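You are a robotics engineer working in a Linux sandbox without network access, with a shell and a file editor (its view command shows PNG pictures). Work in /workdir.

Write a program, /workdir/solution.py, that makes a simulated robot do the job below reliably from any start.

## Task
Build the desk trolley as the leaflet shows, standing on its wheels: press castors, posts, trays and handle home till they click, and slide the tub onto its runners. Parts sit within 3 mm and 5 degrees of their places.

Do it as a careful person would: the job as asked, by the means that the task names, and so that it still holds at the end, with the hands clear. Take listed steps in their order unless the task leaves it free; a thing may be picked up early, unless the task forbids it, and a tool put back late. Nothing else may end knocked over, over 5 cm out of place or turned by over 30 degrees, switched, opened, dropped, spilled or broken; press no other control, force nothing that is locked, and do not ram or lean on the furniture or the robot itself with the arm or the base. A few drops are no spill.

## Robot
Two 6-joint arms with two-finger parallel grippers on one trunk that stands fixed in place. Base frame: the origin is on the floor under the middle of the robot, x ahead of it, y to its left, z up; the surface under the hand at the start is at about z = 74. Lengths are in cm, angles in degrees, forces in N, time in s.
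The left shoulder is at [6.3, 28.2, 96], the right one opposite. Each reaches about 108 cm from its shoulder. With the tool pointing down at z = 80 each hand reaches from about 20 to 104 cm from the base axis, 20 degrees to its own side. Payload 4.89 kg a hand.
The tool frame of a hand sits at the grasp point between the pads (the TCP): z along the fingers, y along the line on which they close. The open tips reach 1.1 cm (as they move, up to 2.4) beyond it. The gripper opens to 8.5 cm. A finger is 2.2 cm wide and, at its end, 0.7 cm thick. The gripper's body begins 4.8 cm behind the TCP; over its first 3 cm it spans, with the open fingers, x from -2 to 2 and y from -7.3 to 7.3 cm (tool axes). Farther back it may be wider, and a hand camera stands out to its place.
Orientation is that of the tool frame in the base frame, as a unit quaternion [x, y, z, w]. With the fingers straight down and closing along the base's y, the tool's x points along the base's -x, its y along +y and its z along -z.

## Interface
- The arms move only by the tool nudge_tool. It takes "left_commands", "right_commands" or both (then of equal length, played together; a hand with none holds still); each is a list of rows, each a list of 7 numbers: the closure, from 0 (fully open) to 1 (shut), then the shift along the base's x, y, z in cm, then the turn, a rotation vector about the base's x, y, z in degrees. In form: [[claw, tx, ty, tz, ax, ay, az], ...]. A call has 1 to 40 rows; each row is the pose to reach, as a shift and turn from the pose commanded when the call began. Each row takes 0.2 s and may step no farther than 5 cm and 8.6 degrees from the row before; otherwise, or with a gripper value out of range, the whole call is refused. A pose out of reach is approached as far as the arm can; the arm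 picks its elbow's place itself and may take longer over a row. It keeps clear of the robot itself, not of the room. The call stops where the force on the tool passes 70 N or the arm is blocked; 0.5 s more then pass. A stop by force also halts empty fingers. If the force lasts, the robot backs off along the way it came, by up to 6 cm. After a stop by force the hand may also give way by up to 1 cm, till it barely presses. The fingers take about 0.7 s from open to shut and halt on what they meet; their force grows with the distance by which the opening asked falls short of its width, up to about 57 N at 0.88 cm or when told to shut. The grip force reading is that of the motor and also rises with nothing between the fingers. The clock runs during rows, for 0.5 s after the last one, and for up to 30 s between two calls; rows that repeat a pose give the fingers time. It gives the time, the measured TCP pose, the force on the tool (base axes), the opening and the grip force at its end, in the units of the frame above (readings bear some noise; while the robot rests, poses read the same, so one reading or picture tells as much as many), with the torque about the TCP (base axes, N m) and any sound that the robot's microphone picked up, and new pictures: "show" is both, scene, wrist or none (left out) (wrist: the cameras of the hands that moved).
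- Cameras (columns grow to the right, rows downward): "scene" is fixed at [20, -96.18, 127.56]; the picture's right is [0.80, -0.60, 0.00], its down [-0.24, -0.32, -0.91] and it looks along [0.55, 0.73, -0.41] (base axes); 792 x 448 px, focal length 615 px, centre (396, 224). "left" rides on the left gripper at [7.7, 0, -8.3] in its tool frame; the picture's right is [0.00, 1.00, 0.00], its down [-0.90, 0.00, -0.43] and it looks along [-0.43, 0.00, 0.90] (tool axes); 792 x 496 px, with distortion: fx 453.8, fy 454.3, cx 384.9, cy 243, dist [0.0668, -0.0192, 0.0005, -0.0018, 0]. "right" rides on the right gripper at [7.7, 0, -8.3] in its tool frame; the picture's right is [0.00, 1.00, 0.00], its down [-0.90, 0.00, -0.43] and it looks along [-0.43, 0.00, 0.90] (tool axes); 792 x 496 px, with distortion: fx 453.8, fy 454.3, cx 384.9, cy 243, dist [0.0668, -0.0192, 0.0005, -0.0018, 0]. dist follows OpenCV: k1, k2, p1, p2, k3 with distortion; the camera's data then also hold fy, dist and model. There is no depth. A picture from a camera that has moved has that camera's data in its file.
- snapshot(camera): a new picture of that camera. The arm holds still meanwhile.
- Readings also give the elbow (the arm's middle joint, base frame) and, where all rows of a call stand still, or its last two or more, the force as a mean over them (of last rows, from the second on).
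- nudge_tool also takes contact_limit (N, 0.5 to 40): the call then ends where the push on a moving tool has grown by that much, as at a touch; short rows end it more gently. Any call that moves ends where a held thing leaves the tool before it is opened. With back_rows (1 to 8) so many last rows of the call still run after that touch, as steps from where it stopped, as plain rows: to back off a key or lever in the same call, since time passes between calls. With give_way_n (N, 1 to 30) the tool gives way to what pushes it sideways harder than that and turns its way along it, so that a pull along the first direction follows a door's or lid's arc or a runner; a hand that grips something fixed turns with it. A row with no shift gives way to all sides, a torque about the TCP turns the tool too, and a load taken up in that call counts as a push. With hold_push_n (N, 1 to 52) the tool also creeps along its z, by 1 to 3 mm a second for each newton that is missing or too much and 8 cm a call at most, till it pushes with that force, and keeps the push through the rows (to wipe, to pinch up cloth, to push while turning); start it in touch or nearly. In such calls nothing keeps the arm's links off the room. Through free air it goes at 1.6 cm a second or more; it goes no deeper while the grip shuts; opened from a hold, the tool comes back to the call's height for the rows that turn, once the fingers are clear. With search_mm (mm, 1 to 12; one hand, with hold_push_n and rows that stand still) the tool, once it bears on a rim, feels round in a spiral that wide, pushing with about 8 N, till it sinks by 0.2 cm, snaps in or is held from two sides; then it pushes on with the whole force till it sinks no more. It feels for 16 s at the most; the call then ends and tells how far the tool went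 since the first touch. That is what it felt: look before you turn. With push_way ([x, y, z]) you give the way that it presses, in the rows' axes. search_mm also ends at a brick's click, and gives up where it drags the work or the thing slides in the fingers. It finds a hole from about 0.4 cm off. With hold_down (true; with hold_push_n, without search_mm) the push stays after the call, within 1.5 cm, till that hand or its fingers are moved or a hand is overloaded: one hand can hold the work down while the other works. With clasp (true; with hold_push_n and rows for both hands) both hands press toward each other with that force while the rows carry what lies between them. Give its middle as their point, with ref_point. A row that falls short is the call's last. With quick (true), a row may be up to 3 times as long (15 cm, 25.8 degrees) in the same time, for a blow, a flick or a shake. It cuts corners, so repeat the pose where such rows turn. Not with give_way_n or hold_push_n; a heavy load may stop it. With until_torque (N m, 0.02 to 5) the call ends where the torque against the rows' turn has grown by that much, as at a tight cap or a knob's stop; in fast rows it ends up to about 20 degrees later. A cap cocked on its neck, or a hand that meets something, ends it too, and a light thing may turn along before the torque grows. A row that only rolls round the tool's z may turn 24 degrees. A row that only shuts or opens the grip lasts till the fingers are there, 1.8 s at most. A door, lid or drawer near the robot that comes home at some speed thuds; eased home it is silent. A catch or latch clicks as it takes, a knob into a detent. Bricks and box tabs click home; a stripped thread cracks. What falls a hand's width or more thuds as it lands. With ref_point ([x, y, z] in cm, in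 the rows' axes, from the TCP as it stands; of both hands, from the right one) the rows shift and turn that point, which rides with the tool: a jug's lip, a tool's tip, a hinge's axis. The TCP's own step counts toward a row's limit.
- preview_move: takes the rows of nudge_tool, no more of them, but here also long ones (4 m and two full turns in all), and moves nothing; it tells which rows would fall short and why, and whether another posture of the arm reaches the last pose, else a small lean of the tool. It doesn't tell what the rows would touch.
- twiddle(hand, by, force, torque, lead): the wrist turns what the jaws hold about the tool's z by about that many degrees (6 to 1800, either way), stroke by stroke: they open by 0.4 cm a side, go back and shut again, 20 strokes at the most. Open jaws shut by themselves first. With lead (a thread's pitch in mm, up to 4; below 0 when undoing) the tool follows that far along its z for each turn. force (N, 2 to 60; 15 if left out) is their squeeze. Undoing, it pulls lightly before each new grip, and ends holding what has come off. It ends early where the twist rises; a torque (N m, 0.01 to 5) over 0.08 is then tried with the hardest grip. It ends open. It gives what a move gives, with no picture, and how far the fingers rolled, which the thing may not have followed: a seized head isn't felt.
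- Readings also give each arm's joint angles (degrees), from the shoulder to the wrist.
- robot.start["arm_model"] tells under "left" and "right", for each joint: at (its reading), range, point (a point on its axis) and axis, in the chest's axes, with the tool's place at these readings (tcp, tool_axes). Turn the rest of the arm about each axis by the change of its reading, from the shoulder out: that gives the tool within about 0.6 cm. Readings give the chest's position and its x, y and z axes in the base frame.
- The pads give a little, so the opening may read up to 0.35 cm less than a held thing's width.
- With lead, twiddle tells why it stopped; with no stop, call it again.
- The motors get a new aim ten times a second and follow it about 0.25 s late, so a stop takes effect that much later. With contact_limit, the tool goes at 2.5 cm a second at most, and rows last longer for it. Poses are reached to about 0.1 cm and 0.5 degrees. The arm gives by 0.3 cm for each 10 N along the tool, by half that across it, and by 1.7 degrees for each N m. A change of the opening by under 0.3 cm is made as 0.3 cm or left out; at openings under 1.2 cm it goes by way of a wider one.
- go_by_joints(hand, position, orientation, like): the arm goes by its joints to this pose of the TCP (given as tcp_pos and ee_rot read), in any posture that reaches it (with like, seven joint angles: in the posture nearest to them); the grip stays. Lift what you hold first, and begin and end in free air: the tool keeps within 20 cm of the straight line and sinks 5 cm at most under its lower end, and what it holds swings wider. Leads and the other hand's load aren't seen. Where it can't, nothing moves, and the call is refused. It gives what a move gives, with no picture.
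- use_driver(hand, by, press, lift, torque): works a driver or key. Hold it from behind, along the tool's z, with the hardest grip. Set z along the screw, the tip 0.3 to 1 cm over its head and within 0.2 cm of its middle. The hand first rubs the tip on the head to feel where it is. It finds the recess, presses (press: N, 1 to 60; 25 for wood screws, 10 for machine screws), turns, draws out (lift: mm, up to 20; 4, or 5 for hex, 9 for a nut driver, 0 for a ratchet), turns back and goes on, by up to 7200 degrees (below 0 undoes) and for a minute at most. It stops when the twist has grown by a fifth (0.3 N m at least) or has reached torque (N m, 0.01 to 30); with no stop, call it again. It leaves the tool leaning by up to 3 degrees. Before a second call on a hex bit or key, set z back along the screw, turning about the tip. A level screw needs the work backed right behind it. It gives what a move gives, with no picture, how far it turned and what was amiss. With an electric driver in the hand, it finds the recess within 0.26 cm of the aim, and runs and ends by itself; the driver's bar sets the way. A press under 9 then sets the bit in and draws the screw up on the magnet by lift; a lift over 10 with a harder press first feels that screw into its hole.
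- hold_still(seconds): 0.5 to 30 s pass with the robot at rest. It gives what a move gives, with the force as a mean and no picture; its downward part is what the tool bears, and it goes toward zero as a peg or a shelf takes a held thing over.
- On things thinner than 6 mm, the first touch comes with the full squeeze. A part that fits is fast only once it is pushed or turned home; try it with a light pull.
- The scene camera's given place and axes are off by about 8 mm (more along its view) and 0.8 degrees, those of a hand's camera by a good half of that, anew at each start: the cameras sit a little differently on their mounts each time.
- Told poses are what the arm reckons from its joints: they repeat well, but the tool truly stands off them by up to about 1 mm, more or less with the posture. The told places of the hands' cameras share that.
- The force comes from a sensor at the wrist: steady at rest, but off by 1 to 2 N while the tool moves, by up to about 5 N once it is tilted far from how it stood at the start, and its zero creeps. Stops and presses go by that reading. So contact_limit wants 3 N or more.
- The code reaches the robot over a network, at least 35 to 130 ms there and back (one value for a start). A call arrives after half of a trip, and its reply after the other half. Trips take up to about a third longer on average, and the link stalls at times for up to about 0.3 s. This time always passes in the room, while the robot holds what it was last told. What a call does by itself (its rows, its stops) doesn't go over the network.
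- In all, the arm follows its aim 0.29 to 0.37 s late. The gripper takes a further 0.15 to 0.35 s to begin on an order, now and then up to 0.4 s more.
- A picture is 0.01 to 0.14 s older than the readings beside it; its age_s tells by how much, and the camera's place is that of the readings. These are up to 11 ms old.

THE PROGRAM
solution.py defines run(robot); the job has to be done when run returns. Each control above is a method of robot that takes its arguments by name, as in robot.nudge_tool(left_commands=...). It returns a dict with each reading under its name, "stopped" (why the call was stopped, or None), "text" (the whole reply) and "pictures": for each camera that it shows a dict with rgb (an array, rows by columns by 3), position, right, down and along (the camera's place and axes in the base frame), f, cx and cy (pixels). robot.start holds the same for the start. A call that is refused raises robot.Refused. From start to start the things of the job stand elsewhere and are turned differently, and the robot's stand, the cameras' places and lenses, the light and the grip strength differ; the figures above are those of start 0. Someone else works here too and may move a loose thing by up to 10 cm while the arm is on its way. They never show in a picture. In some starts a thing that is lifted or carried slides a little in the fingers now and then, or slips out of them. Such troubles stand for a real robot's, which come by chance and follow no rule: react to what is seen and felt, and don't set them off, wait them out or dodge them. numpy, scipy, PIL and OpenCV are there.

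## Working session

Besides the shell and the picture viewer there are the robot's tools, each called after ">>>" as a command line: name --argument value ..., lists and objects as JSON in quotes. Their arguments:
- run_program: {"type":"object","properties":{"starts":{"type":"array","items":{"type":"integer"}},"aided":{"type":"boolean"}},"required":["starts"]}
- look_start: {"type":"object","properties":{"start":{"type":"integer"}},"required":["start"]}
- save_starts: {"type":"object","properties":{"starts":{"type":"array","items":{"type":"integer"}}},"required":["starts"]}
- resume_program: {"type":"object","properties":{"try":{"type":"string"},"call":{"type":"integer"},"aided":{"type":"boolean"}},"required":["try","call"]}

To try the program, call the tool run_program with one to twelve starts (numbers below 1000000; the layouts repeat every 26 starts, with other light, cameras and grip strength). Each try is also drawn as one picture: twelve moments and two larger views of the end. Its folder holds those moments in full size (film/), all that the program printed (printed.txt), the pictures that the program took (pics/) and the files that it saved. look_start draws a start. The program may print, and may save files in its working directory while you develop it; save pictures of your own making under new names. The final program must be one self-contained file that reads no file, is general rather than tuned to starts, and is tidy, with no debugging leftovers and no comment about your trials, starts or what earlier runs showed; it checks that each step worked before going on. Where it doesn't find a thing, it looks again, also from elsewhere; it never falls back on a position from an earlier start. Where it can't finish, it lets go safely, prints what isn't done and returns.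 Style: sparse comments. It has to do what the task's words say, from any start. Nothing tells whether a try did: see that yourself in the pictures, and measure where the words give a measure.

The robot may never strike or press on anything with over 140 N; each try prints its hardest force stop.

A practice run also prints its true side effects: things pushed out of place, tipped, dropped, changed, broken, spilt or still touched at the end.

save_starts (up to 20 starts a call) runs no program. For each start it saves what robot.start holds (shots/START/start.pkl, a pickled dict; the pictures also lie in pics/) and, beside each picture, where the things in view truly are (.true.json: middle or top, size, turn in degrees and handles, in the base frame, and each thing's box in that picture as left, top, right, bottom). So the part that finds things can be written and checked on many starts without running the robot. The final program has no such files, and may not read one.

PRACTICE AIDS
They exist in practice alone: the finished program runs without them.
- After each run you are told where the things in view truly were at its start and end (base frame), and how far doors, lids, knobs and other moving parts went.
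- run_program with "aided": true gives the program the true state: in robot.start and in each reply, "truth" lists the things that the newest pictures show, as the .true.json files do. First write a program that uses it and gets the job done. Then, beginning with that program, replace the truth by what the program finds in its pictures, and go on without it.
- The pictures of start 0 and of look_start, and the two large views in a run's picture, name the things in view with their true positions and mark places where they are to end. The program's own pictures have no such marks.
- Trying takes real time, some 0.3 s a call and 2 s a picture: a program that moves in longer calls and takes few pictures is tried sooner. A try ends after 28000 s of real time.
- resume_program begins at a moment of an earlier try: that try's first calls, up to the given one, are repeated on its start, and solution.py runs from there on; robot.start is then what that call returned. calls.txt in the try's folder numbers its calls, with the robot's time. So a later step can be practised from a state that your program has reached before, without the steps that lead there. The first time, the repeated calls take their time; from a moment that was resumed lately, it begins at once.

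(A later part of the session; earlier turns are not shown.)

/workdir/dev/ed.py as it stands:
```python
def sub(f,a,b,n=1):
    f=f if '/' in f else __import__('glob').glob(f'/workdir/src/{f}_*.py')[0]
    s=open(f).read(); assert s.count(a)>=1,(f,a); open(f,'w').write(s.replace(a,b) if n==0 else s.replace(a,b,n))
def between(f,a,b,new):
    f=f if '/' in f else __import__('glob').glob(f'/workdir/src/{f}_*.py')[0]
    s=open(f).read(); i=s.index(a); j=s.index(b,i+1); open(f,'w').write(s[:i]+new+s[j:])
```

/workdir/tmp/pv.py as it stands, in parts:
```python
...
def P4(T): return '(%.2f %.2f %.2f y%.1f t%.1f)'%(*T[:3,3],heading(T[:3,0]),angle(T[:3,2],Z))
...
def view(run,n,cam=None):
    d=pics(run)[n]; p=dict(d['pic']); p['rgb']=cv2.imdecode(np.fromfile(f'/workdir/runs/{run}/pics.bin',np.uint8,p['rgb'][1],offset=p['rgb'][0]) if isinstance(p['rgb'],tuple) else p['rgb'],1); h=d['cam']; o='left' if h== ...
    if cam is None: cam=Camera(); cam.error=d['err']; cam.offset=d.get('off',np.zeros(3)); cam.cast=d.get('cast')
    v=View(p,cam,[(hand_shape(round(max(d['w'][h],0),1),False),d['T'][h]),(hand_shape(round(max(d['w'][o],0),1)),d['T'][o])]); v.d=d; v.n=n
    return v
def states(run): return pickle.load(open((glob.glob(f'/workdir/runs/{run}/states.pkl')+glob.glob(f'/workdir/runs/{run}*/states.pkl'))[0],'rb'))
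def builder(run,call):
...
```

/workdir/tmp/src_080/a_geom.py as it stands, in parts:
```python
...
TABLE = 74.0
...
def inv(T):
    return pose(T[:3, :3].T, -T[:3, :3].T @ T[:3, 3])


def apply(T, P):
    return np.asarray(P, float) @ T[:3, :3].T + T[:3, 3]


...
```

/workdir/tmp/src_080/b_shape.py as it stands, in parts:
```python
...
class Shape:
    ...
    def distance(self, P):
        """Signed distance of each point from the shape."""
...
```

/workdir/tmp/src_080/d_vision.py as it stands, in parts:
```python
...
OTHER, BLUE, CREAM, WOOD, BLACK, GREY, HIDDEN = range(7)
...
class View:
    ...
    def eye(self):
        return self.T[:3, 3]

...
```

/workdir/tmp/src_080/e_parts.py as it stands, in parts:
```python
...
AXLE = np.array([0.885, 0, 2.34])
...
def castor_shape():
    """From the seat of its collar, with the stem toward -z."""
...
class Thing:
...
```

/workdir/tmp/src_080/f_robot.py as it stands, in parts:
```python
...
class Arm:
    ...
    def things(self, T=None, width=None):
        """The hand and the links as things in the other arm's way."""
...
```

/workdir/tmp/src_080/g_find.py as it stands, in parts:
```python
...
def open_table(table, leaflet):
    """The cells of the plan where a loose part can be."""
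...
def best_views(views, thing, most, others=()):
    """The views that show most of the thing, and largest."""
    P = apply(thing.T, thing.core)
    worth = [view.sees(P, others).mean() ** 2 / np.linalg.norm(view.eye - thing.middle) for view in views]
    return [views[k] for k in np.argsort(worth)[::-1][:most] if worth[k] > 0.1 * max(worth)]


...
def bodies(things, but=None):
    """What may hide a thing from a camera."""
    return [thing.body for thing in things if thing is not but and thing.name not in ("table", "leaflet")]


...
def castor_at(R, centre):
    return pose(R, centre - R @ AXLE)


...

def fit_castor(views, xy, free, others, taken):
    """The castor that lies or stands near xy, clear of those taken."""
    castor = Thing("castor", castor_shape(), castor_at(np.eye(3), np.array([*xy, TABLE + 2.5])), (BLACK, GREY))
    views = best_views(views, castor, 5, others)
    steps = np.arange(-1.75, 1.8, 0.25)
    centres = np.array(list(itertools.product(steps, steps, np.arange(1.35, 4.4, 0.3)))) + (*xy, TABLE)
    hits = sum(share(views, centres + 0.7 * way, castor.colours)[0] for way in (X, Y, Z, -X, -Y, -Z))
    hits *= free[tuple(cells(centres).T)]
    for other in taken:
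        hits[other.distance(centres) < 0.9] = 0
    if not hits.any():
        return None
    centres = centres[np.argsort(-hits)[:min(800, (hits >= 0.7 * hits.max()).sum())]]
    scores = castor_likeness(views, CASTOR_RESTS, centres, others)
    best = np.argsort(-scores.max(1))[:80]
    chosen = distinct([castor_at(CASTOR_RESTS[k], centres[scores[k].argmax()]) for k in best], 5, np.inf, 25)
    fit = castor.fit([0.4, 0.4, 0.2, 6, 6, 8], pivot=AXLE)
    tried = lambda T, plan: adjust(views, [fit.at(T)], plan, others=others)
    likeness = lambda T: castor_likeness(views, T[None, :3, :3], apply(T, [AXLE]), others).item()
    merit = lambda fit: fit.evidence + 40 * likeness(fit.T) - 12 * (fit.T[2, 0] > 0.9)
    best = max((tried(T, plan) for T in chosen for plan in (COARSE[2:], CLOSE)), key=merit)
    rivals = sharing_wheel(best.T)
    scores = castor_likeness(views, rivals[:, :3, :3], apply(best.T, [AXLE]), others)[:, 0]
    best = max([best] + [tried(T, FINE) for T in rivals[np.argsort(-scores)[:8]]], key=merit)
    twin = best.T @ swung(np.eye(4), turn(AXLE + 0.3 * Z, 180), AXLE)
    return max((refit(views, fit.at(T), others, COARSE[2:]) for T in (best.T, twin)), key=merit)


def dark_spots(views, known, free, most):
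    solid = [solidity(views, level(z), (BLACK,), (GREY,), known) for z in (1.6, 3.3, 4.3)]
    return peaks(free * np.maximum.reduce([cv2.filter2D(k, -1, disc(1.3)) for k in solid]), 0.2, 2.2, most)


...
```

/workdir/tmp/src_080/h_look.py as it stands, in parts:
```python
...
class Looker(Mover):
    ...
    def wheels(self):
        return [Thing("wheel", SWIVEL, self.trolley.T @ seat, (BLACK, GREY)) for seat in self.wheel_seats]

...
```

```bash
cd /workdir && cat dev/rec.py && cat dev/r.sh dev/b.sh && cat src/d_vision.py
```

```text
import pickle, time, traceback
MAXCALL=MAXSTEP=1e9; WATCH=(); VERBOSE=JOINTS=0; SEEN=set(); PICS=[]; LOG=open('log.txt','w'); CALLS=[0]; BIN=open('pics.bin','wb')
def P4(T): return '(%.2f %.2f %.2f y%.1f t%.1f)'%(*T[:3,3],heading(T[:3,0]),angle(T[:3,2],Z))
def log(*a): print(f'[{CALLS[0]} p{len(PICS)} {time.process_time():.0f}s]',*a,file=LOG,flush=True)
class Done(BaseException): pass
T0=time.time()
class Spy:
    def __init__(s,r): s.r=r; s.start=r.start; s.Refused=r.Refused
    def __getattr__(s,k):
        f=getattr(s.r,k)
        def g(**kw):
            if CALLS[0]>=MAXCALL: raise Done
            CALLS[0]+=1; r=f(**kw); s.last=r
            if VERBOSE and k!='snapshot': log(k,{a:(len(v),np.round(v[-1],1).tolist()) if 'comm' in a else v for a,v in kw.items()},r['text'][:VERBOSE].replace('\n',' | '))
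            for h,sd in (('left',1),('right',-1)):
                if h+'_commands' in kw:
                    qr=np.delete(np.array(r[h+'_joint angles']),2); qm=joints(sd,[pose(Rotation.from_quat(r[h+'_ee_rot']).as_matrix(),r[h+'_tcp_pos'])])[0]
                    if np.abs(qr-qm).max()>6 or JOINTS: log('   JOINTS',h,qr.round(0),'model',qm.round(0),np.round(r[h+'_tcp_pos'],1),len(kw[h+'_commands']),'t',r['t'],r['text'].split('\n')[0][:150]*(not r['text'].startswith('t:')))
            if r.get('stopped'): h='left' if 'left_commands' in kw else 'right'; log('   STOP',r['stopped'].replace('stopped in ','').replace('the force on the tool changed by as much as was asked','touch')[:31],r[h+'_tcp_pos'],r[h+'_ft_force'])
            for l in r['text'].split('\n'):
                if 'out of reach' in l: h='left' if 'left_commands' in kw else 'right'; log('   TEXT',l.replace('out of reach, approached as far as the arm can','')[:200],r[h+'_tcp_pos'],r[h+'_joint angles'])
            for l in r['text'].split('\n'):
                if l.startswith('heard'): log('  ',l)
            return r
        return g
_look=Mover.look
def look(self,arm):
    v=_look(self,arm); p=dict(self.robot.last['pictures'][arm.name]); b=cv2.imencode('.png',p['rgb'],[cv2.IMWRITE_PNG_COMPRESSION,1])[1]; p['rgb']=(BIN.tell(),b.size); BIN.write(b.tobytes()); BIN.flush()
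    v.n=len(PICS)
    if WATCH:
        tr=self.robot.last.get('truth') or []
        log('     truth',arm.name,[(t['name'][:12],t.get('centre'),t.get('yaw'),t.get('tilt')) for t in tr if any(w in t['name'] for w in WATCH)])
    PICS.append(dict(pic=p,cam=arm.name,T={a.name:a.T for a in self.arms},w={a.name:a.width for a in self.arms},err=arm.camera.error,off=arm.camera.offset,cast=arm.camera.cast,things=[(t.name,t.T) for t in self.things],wanted=dict(self.wanted),call=CALLS[0],fits=[])); return v
Mover.look=look
_adjust=adjust
def adjust(views,fits,*a,**k):
    r=_adjust(views,fits,*a,**k); LAST[:]=[views,fits]; return r
LAST=[[],[]]
_refit=refit; _register=register
def refit(views,*a,**k):
    r=_refit(views,*a,**k); LAST[:]=[views,[r]]; return r
def register(views,*a,**k):
    r=_register(views,*a,**k); LAST[:]=[views,r]; return r
def keep():
    for v in LAST[0]: PICS[v.n]['fits']+=[(f.shape.__dict__,f.T,f.score) for f in LAST[1]]
    return 'pics',[v.n for v in LAST[0]],'scores',[round(float(f.score),2) for f in LAST[1]]
def show(x):
    if isinstance(x,Arm): return x.name
    if isinstance(x,Thing): return x.name+(P4(x.T) if x.T is not None else '')
    if isinstance(x,np.ndarray): return P4(x) if x.shape==(4,4) else str(x.round(2)) if x.size<5 else ''
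    if isinstance(x,Grasp): return f'G(w{x.width:.1f} o{x.opening} c{x.cost:.2f})'
    if isinstance(x,Plan): return f'Plan({x.cost:.2f} {x.arm.name} {show(x.grasp)})'
    if isinstance(x,(str,int,bool,float,type(None),np.bool_)): return str(x)
    return ''
def traced(name,after=None,before=True):
    f=getattr(Builder,name)
    def g(self,*a,**k):
        if before: log(name,*map(show,a))
        try: r=f(self,*a,**k)
        except Trouble as t:
            if not getattr(t,'told',0): t.told=1; log('!!',name,t,*(keep() if LAST else ()))
            raise
        if after: log('  ',name,'->',*after(self,r,*a))
        return r
    setattr(Builder,name,g)
for n in 'mount_castor mount_post mount_tray mount_handle hang_tub push_tub turn_over carry_base move_trolley coax rub drag_to_edge drag make_room clear_away recover put_aside hand_over steady poke set_down fetch persist'.split(): traced(n,before=n not in('fetch','persist'))
traced('take_stock',lambda s,r,*a:[show(t) for t in s.things[2:] if t.name!='holder' and not (t.name=='post' and t.T[2,2]>0.99)]+[len(s.holders),len(s.parts('post'))],False)
traced('steady',lambda s,r,*a:[show(s.trolley),*keep()],False)
traced('inspect',lambda s,r,t:[show(t),*keep()],False)
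traced('approach',lambda s,r,arm,t,g,sp:[arm.name,show(t),show(g),'tool',P4(arm.T),*keep()],False)
traced('close',lambda s,r,arm,*a:[arm.width],False)
traced('measure',lambda s,r,arm,*a:[show(arm.load),show(s.trolley),'hold',np.round(arm.hold[:3,3],2),'swing %.1f'%arm.swing if arm.grasp.swings else '',*keep()],False)
traced('seen_hold',lambda s,r,arm:[P4(arm.T@r),P4(inv(arm.hold)@r),np.round(turn_vector(r[:3,:3]@arm.hold[:3,:3].T),2),*keep()],False)
traced('enter',lambda s,r,*a:[r],False)
traced('leaning_posts',lambda s,r:[*[(apply(inv(LAST[1][0].T)@f.T,POST*Z)-c-(s.deck[2,3]+RIM+POST)*Z).round(2) for c,f in zip(CORNERS,LAST[1][1:])],len(r),show(s.trolley),*keep()],False)
traced('bear_on',lambda s,r,arm,f:[P4(arm.T),(arm.force-s.unloaded).round(1)],False)
traced('lay_in',lambda s,r,*a:[P4(inv(s.trolley.T@r[1])@r[0].T),*keep()],False)
traced('locate_tub',lambda s,r,*a:[P4(inv(s.trolley.T@TUB_HOME)@s.tub.T),show(s.trolley),*keep()],False)
traced('locate_trolley',lambda s,r,*a:[show(s.trolley),*keep()],False)
traced('insert',lambda s,r,arm,*a:[(arm.T[:3,3]-r[:3,3]).round(2),(arm.force-s.unloaded).round(1),'tool',P4(arm.T)],False)
_follow=Builder.follow
def follow(self,arm,poses,**k):
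    r=_follow(self,arm,poses,**k)
    if k.get('contact_limit')==20: log('   dip',(arm.T[:3,3]-poses[-1][:3,3]+(0,0,.3 if arm.load.name=='post' else .65)).round(2),(arm.force-self.unloaded).round(1))
    return r
Builder.follow=follow
_relax=Builder.relax
def relax(self,arm):
    log('   relax',P4(arm.T),(arm.force-getattr(self,'unloaded',0)).round(1),self.snapped); _relax(self,arm)
Builder.relax=relax
_travel=Builder.travel
def travel(self,arm,goal,*a):
    A=arm.aim
    try: _travel(self,arm,goal,*a)
    except Trouble: log('   travel',arm.name,P4(A),'->',P4(goal),self.clearance(arm,[A,goal]).round(2),'other',P4(self.other(arm).T)); STATES['t%d'%CALLS[0]]=dump(self),goal; raise
    if apart(arm.T,goal)[0]>0.3 or apart(arm.T,goal)[1]>1.5: log('   SHORT',arm.name,P4(A),'->',P4(goal),'at',P4(arm.T),'other',P4(self.other(arm).T))
Builder.travel=travel
STATES={}; STEP=[0]; RESUME=None
def dump(s):
    return dict(bare=dict(s.without_posts.__dict__),offs=[a.camera.offset for a in s.arms],more=dict(wheel_seats=list(s.wheel_seats),tub_off=s.tub_off,rolled=s.rolled),grasps=[a.grasp and a.grasp.__dict__.copy() for a in s.arms],step=STEP[0],wanted=dict(s.wanted),things=[{k:(dict(v.__dict__) if k=='shape' else v) for k,v in t.__dict__.items() if k!='crate'} for t in s.things],
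                arms=[(a.camera.error,a.camera.cast,a.claw,a.T,a.width) for a in s.arms])
def restore(s,d):
    s.wanted=dict(d['wanted']); s.things=[]
    for t in d['things']:
        sh=Shape(); sh.__dict__.update(t['shape']); sh.tubes=[k if len(k)==6 else (*k,np.zeros(3)) for k in sh.tubes]; th=Thing(t['name'],sh); th.__dict__.update({k:v for k,v in t.items() if k!='shape'}); s.things.append(th)
        if th.name in SHAPES: th.reshape(SHAPES[th.name])
    s.table,s.leaflet,s.trolley=s.things[:3]; s.holders=s.parts('holder'); s.__dict__.update(d.get('more',{})); s.tub=(s.parts('hanging tub') or [None])[0]
    if 'bare' in d: s.without_posts=Shape(); s.without_posts.__dict__.update(d['bare'])
    for a,o in zip(s.arms,d.get('offs',[])): a.camera.offset=o
    for a,g in zip(s.arms,d.get('grasps',[])): a.grasp=g and Grasp(g['T'],g['width'],g['opening'])
    for a,(e,c,claw,T,w) in zip(s.arms,d['arms']): a.camera.error,a.camera.cast,a.claw,a.T,a.aim,a.width=e,c,claw,T,T,w
_persist=Builder.persist; _calibrate=Builder.calibrate; SKIP=[0]
def persist(self,step,*a):
    if step==self.calibrate: return _persist(self,step)
    STEP[0]+=1
    if STEP[0]<SKIP[0]: return
    STATES[CALLS[0]]=dump(self); log('== step',STEP[0],'wall %.0f'%(time.time()-T0))
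    if STEP[0]>MAXSTEP: raise Done
    return _persist(self,step,*a)
def calibrate(self):
    if not RESUME: return _calibrate(self)
    d=pickle.load(open(f'/workdir/runs/{RESUME[0]}/states.pkl','rb'))[RESUME[1]]; restore(self,d); self.scatter=3.0; self.calibrated=True; SKIP[0]=d['step']; CALLS[0]=RESUME[1]
Builder.persist=persist; Builder.calibrate=calibrate
_run=run
def run(robot):
    if 'left_tcp_pos' not in robot.start: robot.start=robot.hold_still(seconds=0.5)
    try: _run(Spy(robot))
    except Done: pass
    except Exception: log(traceback.format_exc()); print(traceback.format_exc()[-600:])
    finally: log('end'); pickle.dump(PICS,open('pics.pkl','wb')); pickle.dump(STATES,open('states.pkl','wb'))
traced('find_in_hand',lambda s,r,arm:[P4(r),'was',show(s.trolley),*keep()],False)
#!/bin/bash
# build for resume: r.sh RUN CALL ['python statements']
cd /workdir; echo "RESUME=('$(basename runs/$1*)',$2); $3" > /tmp/res.py; dev/b.sh dev/rec.py /tmp/res.py
#!/bin/bash
# dev build: all of src plus the given extra files
cd /workdir; python3 - "$@" <<'PY'
import sys,glob
parts=[open(f).read().strip('\n') for f in sorted(glob.glob('src/[a-z]_*.py'))+sys.argv[1:]]
open('solution.py','w').write('\n\n\n'.join(parts)+'\n')
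PY
python3 -m py_compile solution.py && rm -rf __pycache__

# ---------------------------------------------------------------- pictures

OTHER, BLUE, CREAM, WOOD, BLACK, GREY, HIDDEN = range(7)


class Camera:
    """What is known of one hand camera: its error on the mount, how far its arm is off, and its colour cast."""

    def __init__(self):
        self.error, self.offset = np.eye(4), np.zeros(3)
        self.cast = None


def told_pose(picture):
    U, _, Vt = np.linalg.svd(np.column_stack([picture[k] for k in ("right", "down", "along")]))
    return pose(U @ Vt, picture["position"])


class View:
    """One picture, with what hides parts of it as (shape, pose) pairs."""

    def __init__(self, picture, camera, screens=()):
        self.camera, self.screens = camera, list(screens)
        self.told = told_pose(picture)
        self.f = np.array([picture["f"], picture.get("fy", picture["f"])])
        self.centre = np.array([picture["cx"], picture["cy"]])
        self.dist = np.array(picture.get("dist", np.zeros(5)), float)
        self.rgb = np.array(picture["rgb"], np.uint8)
        self.size = np.array(self.rgb.shape[1::-1])
        self.label = self._classify(cv2.GaussianBlur(self.rgb.astype(np.float32), (0, 0), 1.0))
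        self._shown = None, None

    def _classify(self, rgb):
        r, g, b = np.moveaxis(np.log(rgb + 4), 2, 0)
        warm, green, light = r - b, g - (r + b) / 2, rgb.mean(2)
        table = (warm < -0.35) & (np.abs(green) < 0.18) & (light > 35)
        if table.mean() > 0.08:
            self.camera.cast = np.median(warm[table]) + 0.63, np.median(green[table]) - 0.04
        cast = self.camera.cast or (0.0, 0.0)
        warm, green = warm - cast[0], green - cast[1]
        level = np.median(light[table]) if table.mean() > 0.08 else np.percentile(light, 60)
        label = np.full(light.shape, OTHER, np.uint8)
        plain = np.abs(green - 0.05) < 0.2
        label[plain & (np.abs(warm) < 0.33)] = GREY
        label[plain & (warm < -0.3)] = BLUE
        label[(warm > 0.1) & (warm < 0.62) & (green > 0.19 * warm) & (green < 0.3)] = CREAM
        label[(warm > 0.42) & (green <= 0.19 * warm) & (green > -0.1)] = WOOD
        label[(light < 0.62 * level) & (np.abs(warm + 0.02) < 0.26) & (np.abs(green) < 0.11)] = BLACK
        return label

    @property
    def T(self):
        return shifted(self.told, self.camera.offset) @ self.camera.error

    @property
    def eye(self):
        return self.T[:3, 3]

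    @functools.lru_cache(10)
    def image(self, colours):
        """The smoothed picture or, with colours, their mask."""
        if not colours:
            return cv2.GaussianBlur(self.rgb.astype(np.float32), (0, 0), 0.7)
        worth = [1 if kind in colours else 0.5 * (kind == GREY and CREAM in colours) for kind in range(HIDDEN)]
        return cv2.GaussianBlur(np.float32(worth)[self.label], (0, 0), 1.2)

    def project(self, P):
        back = inv(self.T).astype(P.dtype)
        x, y, depth = back[:3, :3] @ P.T + back[:3, 3:]
        depth = np.maximum(depth, 1e-3)
        x, y = (x / depth).clip(-1.5, 1.5), (y / depth).clip(-1.5, 1.5)
        r2 = x * x + y * y
        (k1, k2, p1, p2, k3), (fx, fy), (cx, cy) = self.dist.tolist(), self.f.tolist(), self.centre.tolist()
        near = np.minimum(r2, 1.6)
        gain = 1 + near * (k1 + near * (k2 + near * k3)) + 2 * p1 * y + 2 * p2 * x
        return np.column_stack([(x * gain + p2 * r2) * fx + cx, (y * gain + p1 * r2) * fy + cy])

    def rays(self, uv):
        K = np.array([[self.f[0], 0, self.centre[0]], [0, self.f[1], self.centre[1]], [0, 0, 1]])
        xy = cv2.undistortPoints(np.array(uv, float).reshape(-1, 1, 2), K, self.dist).reshape(-1, 2)
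        return np.column_stack([xy, np.ones(len(xy))]) @ self.T[:3, :3].T

    def within(self, uv, margin=3):
        u, v = uv.T
        return (u > margin) & (v > margin) & (u < self.size[0] - 1 - margin) & (v < self.size[1] - 1 - margin)

    def shown(self):
        """The labels, with the hands blanked out."""
        if self._shown[0] is not self.camera.error:
            w, h = self.size // 8
            ends = self.eye + 70 * self.rays(np.mgrid[:h, :w][::-1].reshape(2, -1).T * 8 + 3.5)
            hidden = np.zeros(len(ends), bool)
            for shape, T in self.screens:
                hidden |= shape.hides(apply(inv(T), self.eye), apply(inv(T), ends), 0.3)
            hidden = np.kron(hidden.reshape(h, w), np.ones((8, 8), bool))
            label = self.label.copy()
            label[:8 * h, :8 * w][hidden] = HIDDEN
            self._shown = self.camera.error, label
        return self._shown[1]

    def sees(self, P, others=()):
        seen = self.within(self.project(P))
        for shape, T in self.screens + list(others):
            back = inv(T)
            seen[seen] = ~shape.hides(apply(back, self.eye), apply(back, P[seen]))
        return seen


def sample(image, uv):
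    shape = uv.shape[:-1]
    uv = uv.reshape(-1, 2).astype(np.float32)
    uv = np.concatenate([uv, np.zeros((-len(uv) % 1000 or 1000 * (len(uv) == 0), 2), np.float32)])
    out = cv2.remap(image, uv.reshape(-1, 1000, 2), None, cv2.INTER_LINEAR, borderMode=cv2.BORDER_REPLICATE)
    return out.reshape(len(uv), -1)[:int(np.prod(shape))].reshape(shape + image.shape[2:])


def edge_slopes(view, shape, T, reach, colours, others):
    """How the picture changes across the shape's edges, by half pixels. With colours: their mask, at the outline."""
    eye = apply(inv(T), view.eye)
    P, along, weight = shape.edges(eye, max(0.12, np.linalg.norm(eye) / 90))
    seen = view.sees(apply(T, P), others)
    P, along, weight = P[seen], along[seen], weight[seen]
    side = unit(np.cross(along, P - eye))
    if colours:
        near = [shape.hides(eye, eye + 3 * (P + 0.12 * k * side - eye)) for k in (-1, 1)]
        side = side * np.where(near[0], 1, -1)[:, None]
        P, along, side, weight = (k[near[0] != near[1]] for k in (P, along, side, np.ones(len(P))))
    W = apply(T, P)
    uv = view.project(W)
    tangent = unit(view.project(apply(T, P + 0.01 * along)) - uv)
    normal = tangent[:, ::-1] * (1, -1)
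    normal *= np.where(((view.project(apply(T, P + 0.01 * side)) - uv) * normal).sum(1) < 0, -1, 1)[:, None]
    s = np.arange(-reach - 1.5, reach + 1.75, 0.5)
    spots = uv[:, None] + s[:, None] * normal[:, None]
    profile = sum(sample(view.image(colours), spots + k * tangent[:, None]) for k in (-1.3, 0, 1.3)) / 3
    slope = profile[:, :-4] - profile[:, 4:]
    slope = slope / 0.2 if colours else np.linalg.norm(slope, axis=2) / (4 + 0.03 * profile[:, 2:-2].mean(2))
    before, middle, after = slope[:, :-2], slope[:, 1:-1], slope[:, 2:]
    peaks = np.where((middle >= before) & (middle > after) & (middle > 1), middle, 0)
    return P, normal, weight, peaks, s[3:-3] + 0.25 * (after - before) / np.maximum(2 * middle - before - after, 1e-6)


def match_edges(view, shape, T, reach, colours=None, others=()):
    """Pairs the shape's edges with the picture's."""
    P, normal, weight, peaks, offsets = edge_slopes(view, shape, T, reach, colours, others)
    nearness = np.exp(-0.7 * np.linspace(-1, 1, peaks.shape[1]) ** 2)
    pick = np.arange(len(P)), (np.sqrt(peaks.clip(0, 8)) * nearness).argmax(1)
    target = (view.project(apply(T, P)) * normal).sum(1) + np.where(peaks[pick] > 0, offsets[pick], 0)
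    return P, normal, target, weight, (peaks[pick] / 3).clip(0, 1)


def rates(view, fit, P, normal):
    """How fast edge points cross the picture as the fit moves, and as the camera does."""
    W, R = apply(fit.T, P), view.T[:3, :3]
    Q = (W - view.eye) @ R
    dQ = normal * view.f / Q[:, 2:]
    dQ = np.column_stack([dQ, -(dQ * Q[:, :2]).sum(1) / Q[:, 2]])
    dW = dQ @ R.T
    return np.hstack([dW, np.cross(W - apply(fit.T, fit.pivot), dW)]) @ fit.basis, -np.hstack([dQ, np.cross(Q, dQ)])


class Fit:
    """A shape whose pose is sought. spread holds its leeway: shifts (cm), then turns (degrees), in axes."""

    def __init__(self, shape, T, spread, colours=(CREAM,), axes=None, pivot=(0, 0, 0)):
        self.shape, self.T, self.colours, self.pivot = shape, T.copy(), colours, np.array(pivot, float)
        axes = np.eye(3) if axes is None else axes
        scale = np.concatenate([spread[:3], np.radians(spread[3:])])
        self.basis = np.kron(np.eye(2), axes) * scale
        self.gone = np.zeros(6)
        self.score = self.evidence = 0.0

    def at(self, T):
        fit = copy.copy(self)
        fit.T, fit.gone = T, np.zeros(6)
        return fit

    def step(self, x):
        move = self.basis @ x
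        self.T = shifted(swung(self.T, cv2.Rodrigues(move[3:])[0], apply(self.T, self.pivot)), move[:3])
        self.gone += x
        return self


COARSE = ((16, True), (10, True), (6, True), (4, False), (3, False), (2, False), (2, False))
FINE = COARSE[3:]
CLOSE = ((6, False),) + FINE
SCORE = lambda fit: fit.score


def adjust(views, fits, plan=COARSE, cameras=(), others=()):
    """Moves the fits, and the given cameras on their mounts, till the edges agree with the views."""
    bodies = list(fits) + list(cameras)
    n = 6 * len(bodies)
    for reach, outline in plan:
        pairs = []
        for view in views:
            for k, fit in enumerate(fits):
                if view in getattr(fit, "views", views):
                    rest = list(others) + [(f.shape, f.T) for f in fits
                                           if f is not fit and view in getattr(f, "views", views)]
                    pairs.append((view, k) + match_edges(view, fit.shape, fit.T, reach,
                                                         fit.colours if outline else None, rest))
        for sweep in range(3):
            H = np.eye(n)
            g = -np.concatenate([b.gone for b in bodies])
            tally = np.zeros((len(fits), 2))
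            for view, k, P, normal, target, weight, strength in pairs:
                miss = target - (view.project(apply(fits[k].T, P)) * normal).sum(1)
                J = np.zeros((len(P), n))
                J[:, 6 * k:6 * k + 6], by_camera = rates(view, fits[k], P, normal)
                for j, mount in enumerate(cameras, len(fits)):
                    if mount.camera is view.camera:
                        J[:, 6 * j:6 * j + 6] = by_camera @ mount.seen_from(view)
                width = max(0.7, reach * 0.4 / (1 + 0.5 * sweep))
                w = weight * strength / (1 + (miss / width) ** 2) ** 2 / (2.0 * width) ** 2
                H += J.T @ (J * w[:, None])
                g += J.T @ (w * miss)
                tally[k] += (weight * (strength > 0) * np.exp(-(miss / 1.5) ** 2)).sum(), weight.sum()
            x = np.linalg.solve(H, g)
            for j, body in enumerate(bodies):
                body.step(x[6 * j:6 * j + 6])
    for fit, (agreeing, total) in zip(fits, tally):
        fit.score, fit.evidence = agreeing / (total + 5), (agreeing - 0.45 * total) / len(views)
    return fits[0]


def scan(views, fit, others, most=4):
    """The likeliest few poses within the fit's leeway, since edges that run side by side can mislead one."""
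    J, weights, answers, grid = [], [], [], np.linspace(-1.5, 1.5, 121)
    for view, colours in itertools.product(views, (None, fit.colours)):
        scale = view.f[0] / max(np.linalg.norm(apply(fit.T, fit.shape.middle) - view.eye), 10)
        P, normal, weight, peaks, _ = edge_slopes(view, fit.shape, fit.T, round(1.5 * scale), colours, others)
        columns = np.rint(np.linspace(0, peaks.shape[1] - 1, len(grid))).astype(int)
        answers.append(maximum_filter1d((peaks / 5).clip(0, 1), 2)[:, columns])
        J.append(rates(view, fit, P, normal)[0] / scale / (grid[1] - grid[0]))
        weights.append(weight)
    J, weights, answers = (np.concatenate(k).astype(np.float32) for k in (J, weights, answers))
    random, x = np.random.default_rng(0), np.zeros((1, 6))
    for scatter, blur, count in ((1.4, 8, 5000), (0.5, 5, 3000), (0.25, 3.5, 2000), (0.12, 3, 1500)):
        x = np.vstack([x, x[random.integers(len(x), size=count)] + random.normal(0, scatter, (count, 6))])
        near = answers.copy()
        for k in range(-2 * int(blur), 2 * int(blur) + 1):
            np.maximum(near, np.roll(answers, k, 1) * math.exp(-(k / blur) ** 2), out=near)
        near[:, [0, -1]] = 0
        merit = []
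        for batch in np.array_split(x.astype(np.float32), count // 100):
            columns = (batch @ J.T + len(grid) / 2).clip(0, len(grid) - 1).astype(np.int32)
            merit.append(near.ravel()[columns + len(grid) * np.arange(len(J), dtype=np.int32)] @ weights)
        x = x[np.argsort(0.003 * (x * x).sum(1) - np.concatenate(merit) / (weights.sum() + 1))[:count // 25]]
    chosen = []
    for candidate in x:
        if len(chosen) < most and all(np.abs(J @ (candidate - other)).max(initial=0) > 8 for other in chosen):
            chosen.append(candidate)
    return [fit.at(fit.T).step(candidate).T for candidate in chosen]


def refit(views, fit, others=(), plan=COARSE):
    """The best fit from several starts."""
    tried = lambda T, plan: adjust(views, [fit.at(T)], plan, others=others)
    return max([tried(fit.T, plan)] + [tried(T, FINE) for T in scan(views, fit, others)], key=SCORE)


def register(views, fits, others=(), pinned=1):
    """Fits a part and the trolley to each other. All but the first views may shift, as the arms' readings do."""
    part, trolley = fits
    part = refit(views, part, [*others, (trolley.shape, trolley.T)])
    trolley = refit(views, trolley, [*others, (part.shape, part.T)])
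    fits = [fit.at(fit.T) for fit in (part, trolley)]
    adjust(views, fits, FINE, loosened(views[pinned:]), others)
    return fits


def loosened(views):
    """Gives each view a mount of its own."""
    for view in views:
        view.camera = copy.copy(view.camera)
    return [Mount(view.camera, (0.2, 0.2, 0.2), 0.2) for view in views]


class Mount:
    """A camera's place on its mount, as something to adjust."""

    def __init__(self, camera, shifts=(0.6, 0.6, 1.0), degrees=0.7):
        self.camera = camera
        self.basis = np.diag([*shifts] + [np.radians(degrees)] * 3)
        self.gone = np.zeros(6)

    def seen_from(self, view):
        return self.basis

    def step(self, x):
        move = self.basis @ x
        self.camera.error = self.camera.error @ pose(cv2.Rodrigues(move[3:])[0], move[:3])
        self.gone += x


class Offset(Mount):
    """How far a camera's arm stands off its readings, as something to adjust."""

    def __init__(self, camera):
        super().__init__(camera, (0.15, 0.15, 0.15), 0.0)

    def seen_from(self, view):
        return np.kron(np.eye(2), view.T[:3, :3].T) @ self.basis

    def step(self, x):
        self.camera.offset = self.camera.offset + self.basis[:3] @ x
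        self.gone += x
```

```bash
cd /workdir/tmp && sed -n 1,24p ../runs/080_start399/log.txt | cut -c1-330 && python3 pv.py 080_start399 30 31 32 33 34 35 36 37 38 -c 3 -s 0.6 -raw
```

```text
[55 p26 34s]    take_stock -> base(76.44 -6.51 76.59 y90.0 t180.0) shelf(82.83 29.51 74.03 y108.4 t0.0) top(85.43 -36.81 75.12 y-105.6 t0.0) tub(65.48 -45.90 73.99 y58.0 t0.0) handle(59.28 5.41 75.28 y18.2 t100.8) castor(65.12 -7.93 75.03 y80.9 t52.2) castor(86.42 -22.40 75.43 y-123.4 t90.1) castor(61.16 -25.35 75.52 y-86.9 t37.
[55 p26 34s] == step 1 wall 220
[55 p26 34s] mount_castor [-9.2  5.7  0. ]
[61 p29 38s]    inspect -> castor(65.03 -7.93 75.04 y82.7 t52.3) pics [26, 27, 28] scores [0.6]
[68 p30 38s]    approach -> right castor(65.07 -8.07 74.86 y83.3 t50.3) G(w2.7 o4.2 c-0.00) tool (65.40 -5.71 76.91 y83.5 t177.5) pics [29] scores [0.76]
[70 p30 38s]    close -> 2.67
[73 p30 38s]    STOP row 23 (right hand): the held t [76.49, -12.53, 84.6] [-0.5, -0.3, 0.3]
[73 p30 38s]    travel right (65.36 -5.67 80.97 y83.2 t177.7) -> (83.14 -16.73 84.74 y-45.1 t155.0) [3. 3.] other (46.03 46.06 104.07 y169.9 t169.7)
[73 p30 38s] !! insert the castor slipped out of the fingers pics [29] scores [0.76]
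[73 p30 38s] recover
[110 p45 52s] !! inspect the castor is not where it was pics [30, 31, 36] scores [0.38]
[118 p48 52s] !! inspect the castor is not where it was pics [30, 31, 36] scores [0.38]
[124 p51 53s] !! inspect the castor is not where it was pics [30, 31, 36] scores [0.38]
[124 p51 53s]    take_stock -> base(76.41 -6.51 76.61 y90.0 t179.9) shelf(82.86 29.50 74.04 y108.4 t0.0) top(85.44 -36.79 75.12 y-105.6 t0.0) tub(65.47 -45.87 74.02 y58.0 t0.0) handle(59.30 5.41 75.27 y18.2 t100.8) castor(61.15 -25.17 75.44 y88.1 t13.6) castor(56.68 -26.39 74.95 y111.4 t50.0) castor(86.41 -22.39 75.44 y-122.9 t8
[124 p51 53s] mount_castor [-9.2  5.7  0. ]
[131 p54 58s]    inspect -> castor(61.38 -23.94 75.64 y-90.2 t1.7) pics [52, 51, 53] scores [0.7]
[138 p55 58s]    approach -> right castor(61.33 -23.96 75.53 y-89.7 t2.0) G(w2.7 o4.2 c-0.00) tool (61.46 -24.72 79.18 y-89.7 t178.0) pics [54] scores [0.83]
[140 p55 58s]    close -> 2.73
[146 p57 59s]    measure -> castor(82.19 -15.69 81.30 y-46.3 t1.0) base(76.37 -6.47 76.62 y90.0 t179.9) hold [ 0.19 -0.05  3.75] swing -15.5 pics [55, 56] scores [0.71, 0.76]
[151 p57 59s]    insert -> [0.05 0.   0.16] [-0.4  0.  -0.3] tool (83.13 -16.63 81.57 y-44.3 t154.7)
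[154 p57 59s]    heard: snap
[154 p57 59s]    relax (83.22 -16.70 81.44 y-44.1 t154.7) [-4.7  0.  19.3] True
[157 p57 59s] == step 2 wall 383
[157 p57 59s] mount_castor [-9.2 -5.7  0. ]
```

View /workdir/tmp/a.png

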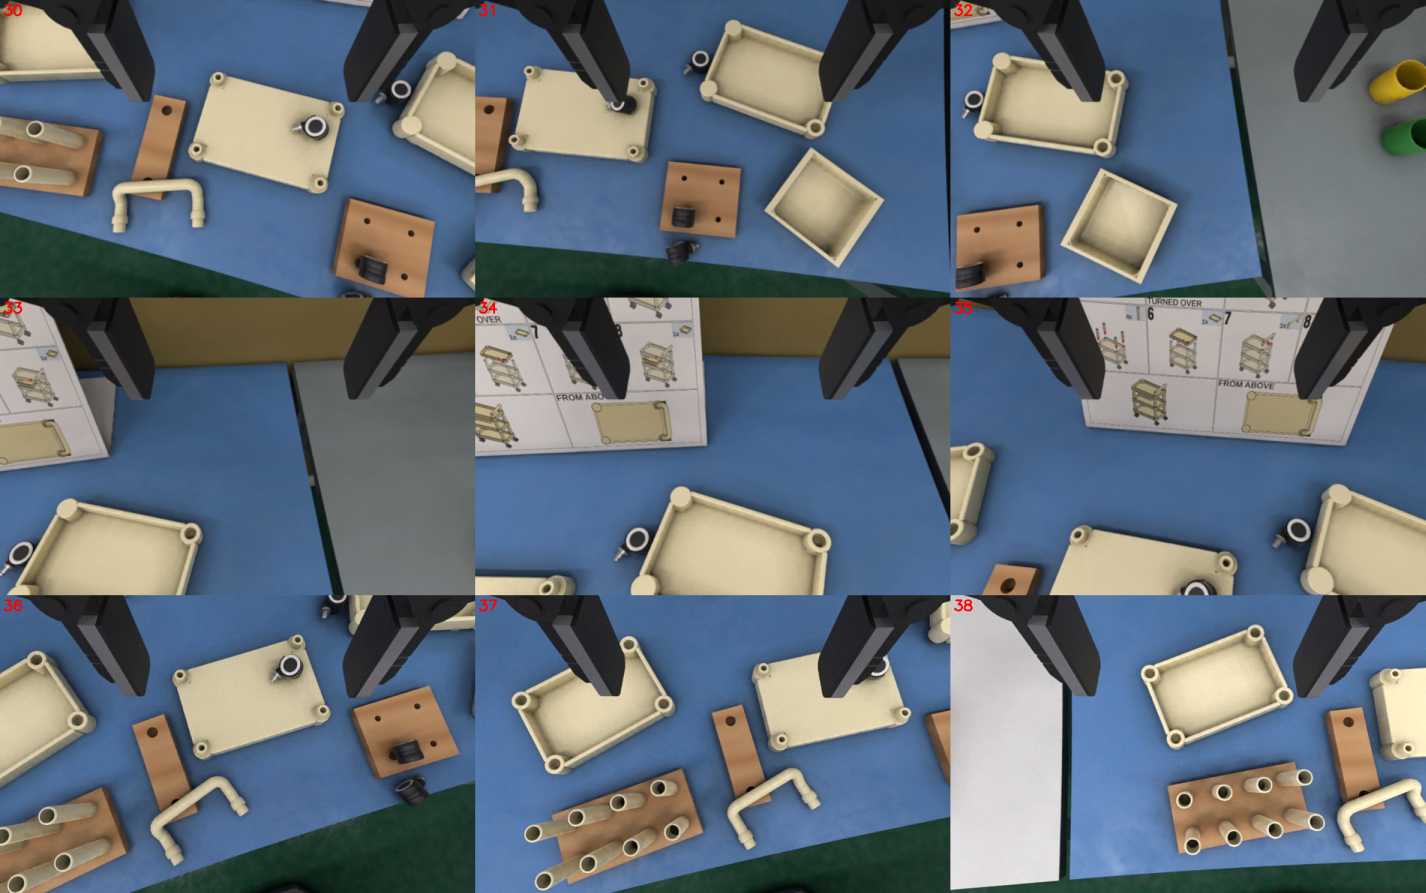

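```bash
cd /workdir/tmp && cat > k1.py <<'E'
from pv import *
run='080_start399'
st=states(run); print(list(st))
for call,rng in ((55,range(30,42)),(258,range(73,85))):
    s=builder(run,call)
    views=[view(run,n) for n in rng]
    known=[t for t in s.things[1:] if t.name!='castor']+s.wheels()
    free=open_table(s.table,s.leaflet)
    sp=dark_spots(views,known,free,8); print([p.round(1) for p in sp])
    for xy in sp:
        f=fit_castor(views,xy,free,bodies(known),s.wheels())
        print(xy.round(1), f and (P4(f.T), apply(f.T,AXLE).round(2), round(f.score,2)))
E
OMP_NUM_THREADS=1 python3 k1.py; grep -n 'castor' ../runs/080_start399/*.json 2>/dev/null | head -3; ls ../runs/080_start399 | head -20
```

```text
[55, 't73', 157, 197, 258]
[array([ 61.2, -24.8]), array([ 55.6, -24.4]), array([ 88. , -24.4]), array([ 79.2, -14. ]), array([ 61.2, -27.2]), array([ 60.8, -22.4]), array([ 77.6, -12.4]), array([ 57.2, -26. ])]
[ 61.2 -24.8] ('(61.14 -25.21 75.50 y-88.2 t34.1)', array([ 61.33, -24.64,  77.93]), np.float64(0.79))
[ 55.6 -24.4] ('(56.68 -26.39 74.95 y111.4 t50.0)', array([ 55.76, -24.21,  75.78]), np.float64(0.78))
[ 88.  -24.4] ('(86.41 -22.39 75.44 y-122.9 t89.8)', array([ 87.89, -24.4 ,  75.43]), np.float64(0.74))
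[ 79.2 -14. ] None
[ 61.2 -27.2] ('(61.16 -25.24 75.53 y88.7 t11.0)', array([ 61.33, -24.79,  77.98]), np.float64(0.79))
[ 60.8 -22.4] ('(61.15 -24.25 75.46 y-90.3 t11.2)', array([ 61.33, -24.71,  77.92]), np.float64(0.77))
[ 77.6 -12.4] None
[ 57.2 -26. ] ('(56.67 -26.40 74.95 y111.6 t51.1)', array([ 55.75, -24.21,  75.73]), np.float64(0.78))
[array([ 78.4, -13.6]), array([ 78.8, -11.2]), array([ 79.6, -15.6]), array([98.4, 52. ]), array([100.8,  52. ]), array([107.2, -65.2]), array([ 98.8, -65.2]), array([93.2, 52. ])]
[ 78.4 -13.6] None
[ 78.8 -11.2] None
[ 79.6 -15.6] None
[98.4 52. ] ('(99.39 53.37 77.09 y-127.4 t64.0)', array([100.56,  51.44,  78.17]), np.float64(0.21))
[100.8  52. ] ('(101.31 53.33 77.29 y-128.9 t66.0)', array([102.45,  51.35,  78.3 ]), np.float64(0.22))
[107.2 -65.2] ('(104.31 -66.20 76.89 y105.7 t70.1)', array([106.2 , -64.78,  77.7 ]), np.float64(0.14))
[ 98.8 -65.2] ('(98.57 -66.94 77.22 y107.4 t61.5)', array([100.27, -65.49,  78.34]), np.float64(0.22))
[93.2 52. ] ('(91.12 53.15 76.72 y31.8 t61.4)', array([92.83, 51.8 , 77.95]), np.float64(0.23))
calls.txt
film
film.png
log.txt
pics
pics.bin
pics.pkl
printed.txt
solution.py
states.pkl
```

```bash
cd /workdir && PYTHONPATH=dev python3 - <<'E'
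from ed import *
sub('g','''def fit_castor(views, xy, free, others, taken):
    """The castor that lies or stands near xy, clear of those taken."""
    castor = Thing("castor", castor_shape(), castor_at(np.eye(3), np.array([*xy, TABLE + 2.5])), (BLACK, GREY))
    views = best_views(views, castor, 5, others)
    steps = np.arange(-1.75, 1.8, 0.25)
    centres = np.array(list(itertools.product(steps, steps, np.arange(1.35, 4.4, 0.3)))) + (*xy, TABLE)
''','''def ground(xy, others):
    """The top of what lies low on the table at xy."""
    column = np.array([(*xy, TABLE + z) for z in np.arange(0, 3.8, 0.2)])
    return max([TABLE] + [P[2] for shape, T in others for P in column[shape.distance(apply(inv(T), column)) < 0]])


def fit_castor(views, xy, free, others, taken):
    """The castor that lies or stands near xy, clear of those taken."""
    high = max(TABLE + 2.5, ground(xy, others) + 2)
    castor = Thing("castor", castor_shape(), castor_at(np.eye(3), np.array([*xy, high])), (BLACK, GREY))
    views = best_views(views, castor, 5, others)
    steps = np.arange(-1.75, 1.8, 0.25)
    centres = np.array(list(itertools.product(steps, steps, np.arange(1.35, 4.4, 0.3)))) + (*xy, TABLE)
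''')
E
cd tmp && OMP_NUM_THREADS=1 python3 k1.py | cut -c1-140 | head -14; grep -n -A45 '== step 17' ../runs/080_start409/log.txt | cut -c1-420
```

```text
[55, 't73', 157, 197, 258]
[array([ 61.2, -24.8]), array([ 55.6, -24.4]), array([ 88. , -24.4]), array([ 79.2, -14. ]), array([ 61.2, -27.2]), array([ 60.8, -22.4]), a
[ 61.2 -24.8] ('(61.14 -25.21 75.50 y-88.2 t34.1)', array([ 61.33, -24.64,  77.93]), np.float64(0.79))
[ 55.6 -24.4] ('(56.68 -26.39 74.95 y111.4 t50.0)', array([ 55.76, -24.21,  75.78]), np.float64(0.78))
[ 88.  -24.4] ('(86.41 -22.39 75.44 y-122.9 t89.8)', array([ 87.89, -24.4 ,  75.43]), np.float64(0.74))
[ 79.2 -14. ] ('(77.99 -11.10 77.44 y-155.9 t65.3)', array([ 78.12, -13.37,  78.49]), np.float64(0.81))
[ 61.2 -27.2] ('(61.16 -25.24 75.53 y88.7 t11.0)', array([ 61.33, -24.79,  77.98]), np.float64(0.79))
[ 60.8 -22.4] ('(61.15 -24.25 75.46 y-90.3 t11.2)', array([ 61.33, -24.71,  77.92]), np.float64(0.77))
[ 77.6 -12.4] ('(78.00 -11.12 77.43 y-156.2 t65.0)', array([ 78.12, -13.38,  78.49]), np.float64(0.82))
[ 57.2 -26. ] ('(56.67 -26.40 74.95 y111.6 t51.1)', array([ 55.75, -24.21,  75.73]), np.float64(0.78))
[array([ 78.4, -13.6]), array([ 78.8, -11.2]), array([ 79.6, -15.6]), array([98.4, 52. ]), array([100.8,  52. ]), array([107.2, -65.2]), arr
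[ 78.4 -13.6] ('(77.99 -11.04 77.47 y-155.4 t65.3)', array([ 78.14, -13.31,  78.52]), np.float64(0.81))
[ 78.8 -11.2] ('(78.00 -11.04 77.49 y-155.8 t65.2)', array([ 78.13, -13.31,  78.54]), np.float64(0.81))
[ 79.6 -15.6] ('(78.07 -11.63 76.07 y-7.0 t68.9)', array([ 78.45, -13.87,  77.12]), np.float64(0.54))
261:[1010 p187 130s] == step 17 wall 1609
262-[1010 p187 130s] hang_tub
263-[1010 p187 131s]    inspect -> tub(72.97 -62.29 74.01 y12.9 t0.1) pics [186] scores [0.69]
264-[1018 p188 132s]    approach -> right tub(73.06 -62.28 74.05 y13.0 t0.1) G(w0.6 o3.0 c0.32) tool (71.30 -56.69 78.87 y-167.1 t169.9) pics [187] scores [0.7]
265-[1020 p188 132s]    close -> 0.68
266-[1024 p188 133s]    STOP row 8 (right hand): the held th [64.96, -34.72, 119.38] [-0.4, -0.7, -0.1]
267-[1024 p188 133s]    heard: thud
268-[1024 p188 133s]    travel right (71.31 -56.62 82.90 y-167.0 t170.0) -> (58.26 -11.65 100.42 y-92.7 t169.5) [3. 3.] other (45.98 46.02 103.95 y169.9 t170.1)
269-[1024 p188 133s] !! hang_tub the tub slipped out of the fingers pics [187] scores [0.7]
270-[1024 p188 133s] recover
271-[1060 p199 136s]    take_stock -> base(79.53 -12.43 79.13 y-93.6 t0.0) tub(70.51 -44.87 77.58 y131.1 t180.0) 3 0
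272-[1060 p199 136s] hang_tub
273-[1060 p199 136s]    inspect -> tub(70.51 -44.87 77.58 y131.1 t180.0) pics [189, 188] scores [0.6]
274-[1060 p199 136s] make_room tub(70.51 -44.87 77.58 y131.1 t180.0)
275-[1060 p199 136s] move_trolley 
276-[1060 p199 136s] carry_base  
277-[1060 p199 136s] !! make_room the tub can't be gripped where it lies pics [189, 188] scores [0.6]
278-[1060 p199 136s] recover
279-[1092 p211 138s]    take_stock -> base(79.50 -12.40 79.16 y-93.6 t0.0) tub(70.25 -44.63 77.55 y130.6 t180.0) 3 0
280-[1092 p211 138s] hang_tub
281-[1092 p211 138s]    inspect -> tub(70.25 -44.63 77.55 y130.6 t180.0) pics [210, 199, 204, 205] scores [0.8]
282-[1092 p211 138s] make_room tub(70.25 -44.63 77.55 y130.6 t180.0)
283-[1092 p211 138s] move_trolley 
284-[1092 p211 139s] carry_base  
285-[1092 p211 139s] !! make_room the tub can't be gripped where it lies pics [210, 199, 204, 205] scores [0.8]
286-[1092 p211 139s] recover
287-[1123 p223 141s]    take_stock -> base(79.53 -12.40 79.11 y-93.6 t0.1) tub(70.99 -44.59 77.57 y131.2 t179.9) 3 0
288-[1123 p223 141s] hang_tub
289-[1123 p223 141s]    inspect -> tub(70.99 -44.59 77.57 y131.2 t179.9) pics [222, 216, 211, 215] scores [0.78]
290-[1123 p223 141s] make_room tub(70.99 -44.59 77.57 y131.2 t179.9)
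291-[1123 p223 141s] move_trolley 
292-[1123 p223 142s] carry_base  
293-[1123 p223 142s] !! make_room the tub can't be gripped where it lies pics [222, 216, 211, 215] scores [0.78]
294-[1123 p223 142s] recover
295-[1154 p235 144s]    take_stock -> base(79.51 -12.40 79.14 y-93.6 t0.0) tub(71.27 -44.25 77.57 y130.9 t179.9) 3 0
296-[1154 p235 144s] hang_tub
297-[1154 p235 144s]    inspect -> tub(71.27 -44.25 77.57 y130.9 t179.9) pics [234, 223, 227, 228] scores [0.77]
298-[1154 p235 144s] make_room tub(71.27 -44.25 77.57 y130.9 t179.9)
299-[1154 p235 144s] move_trolley 
300-[1154 p235 144s] carry_base  
301-[1154 p235 144s] !! make_room the tub can't be gripped where it lies pics [234, 223, 227, 228] scores [0.77]
302-[1154 p235 144s] recover
303-[1184 p247 147s]    take_stock -> base(79.51 -12.38 79.11 y-93.7 t0.0) tub(70.99 -44.16 77.56 y131.3 t180.0) 3 0
304-[1184 p247 147s] hang_tub
305-[1184 p247 147s]    inspect -> tub(70.99 -44.16 77.56 y131.3 t180.0) pics [246, 235, 240, 236] scores [0.74]
306-[1184 p247 147s] make_room tub(70.99 -44.16 77.56 y131.3 t180.0)
```

```bash
cd /workdir/tmp && python3 pv.py 080_start409 199 200 204 205 210 188 -c 3 -s 0.6 -raw
```

```text
(no output)
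```

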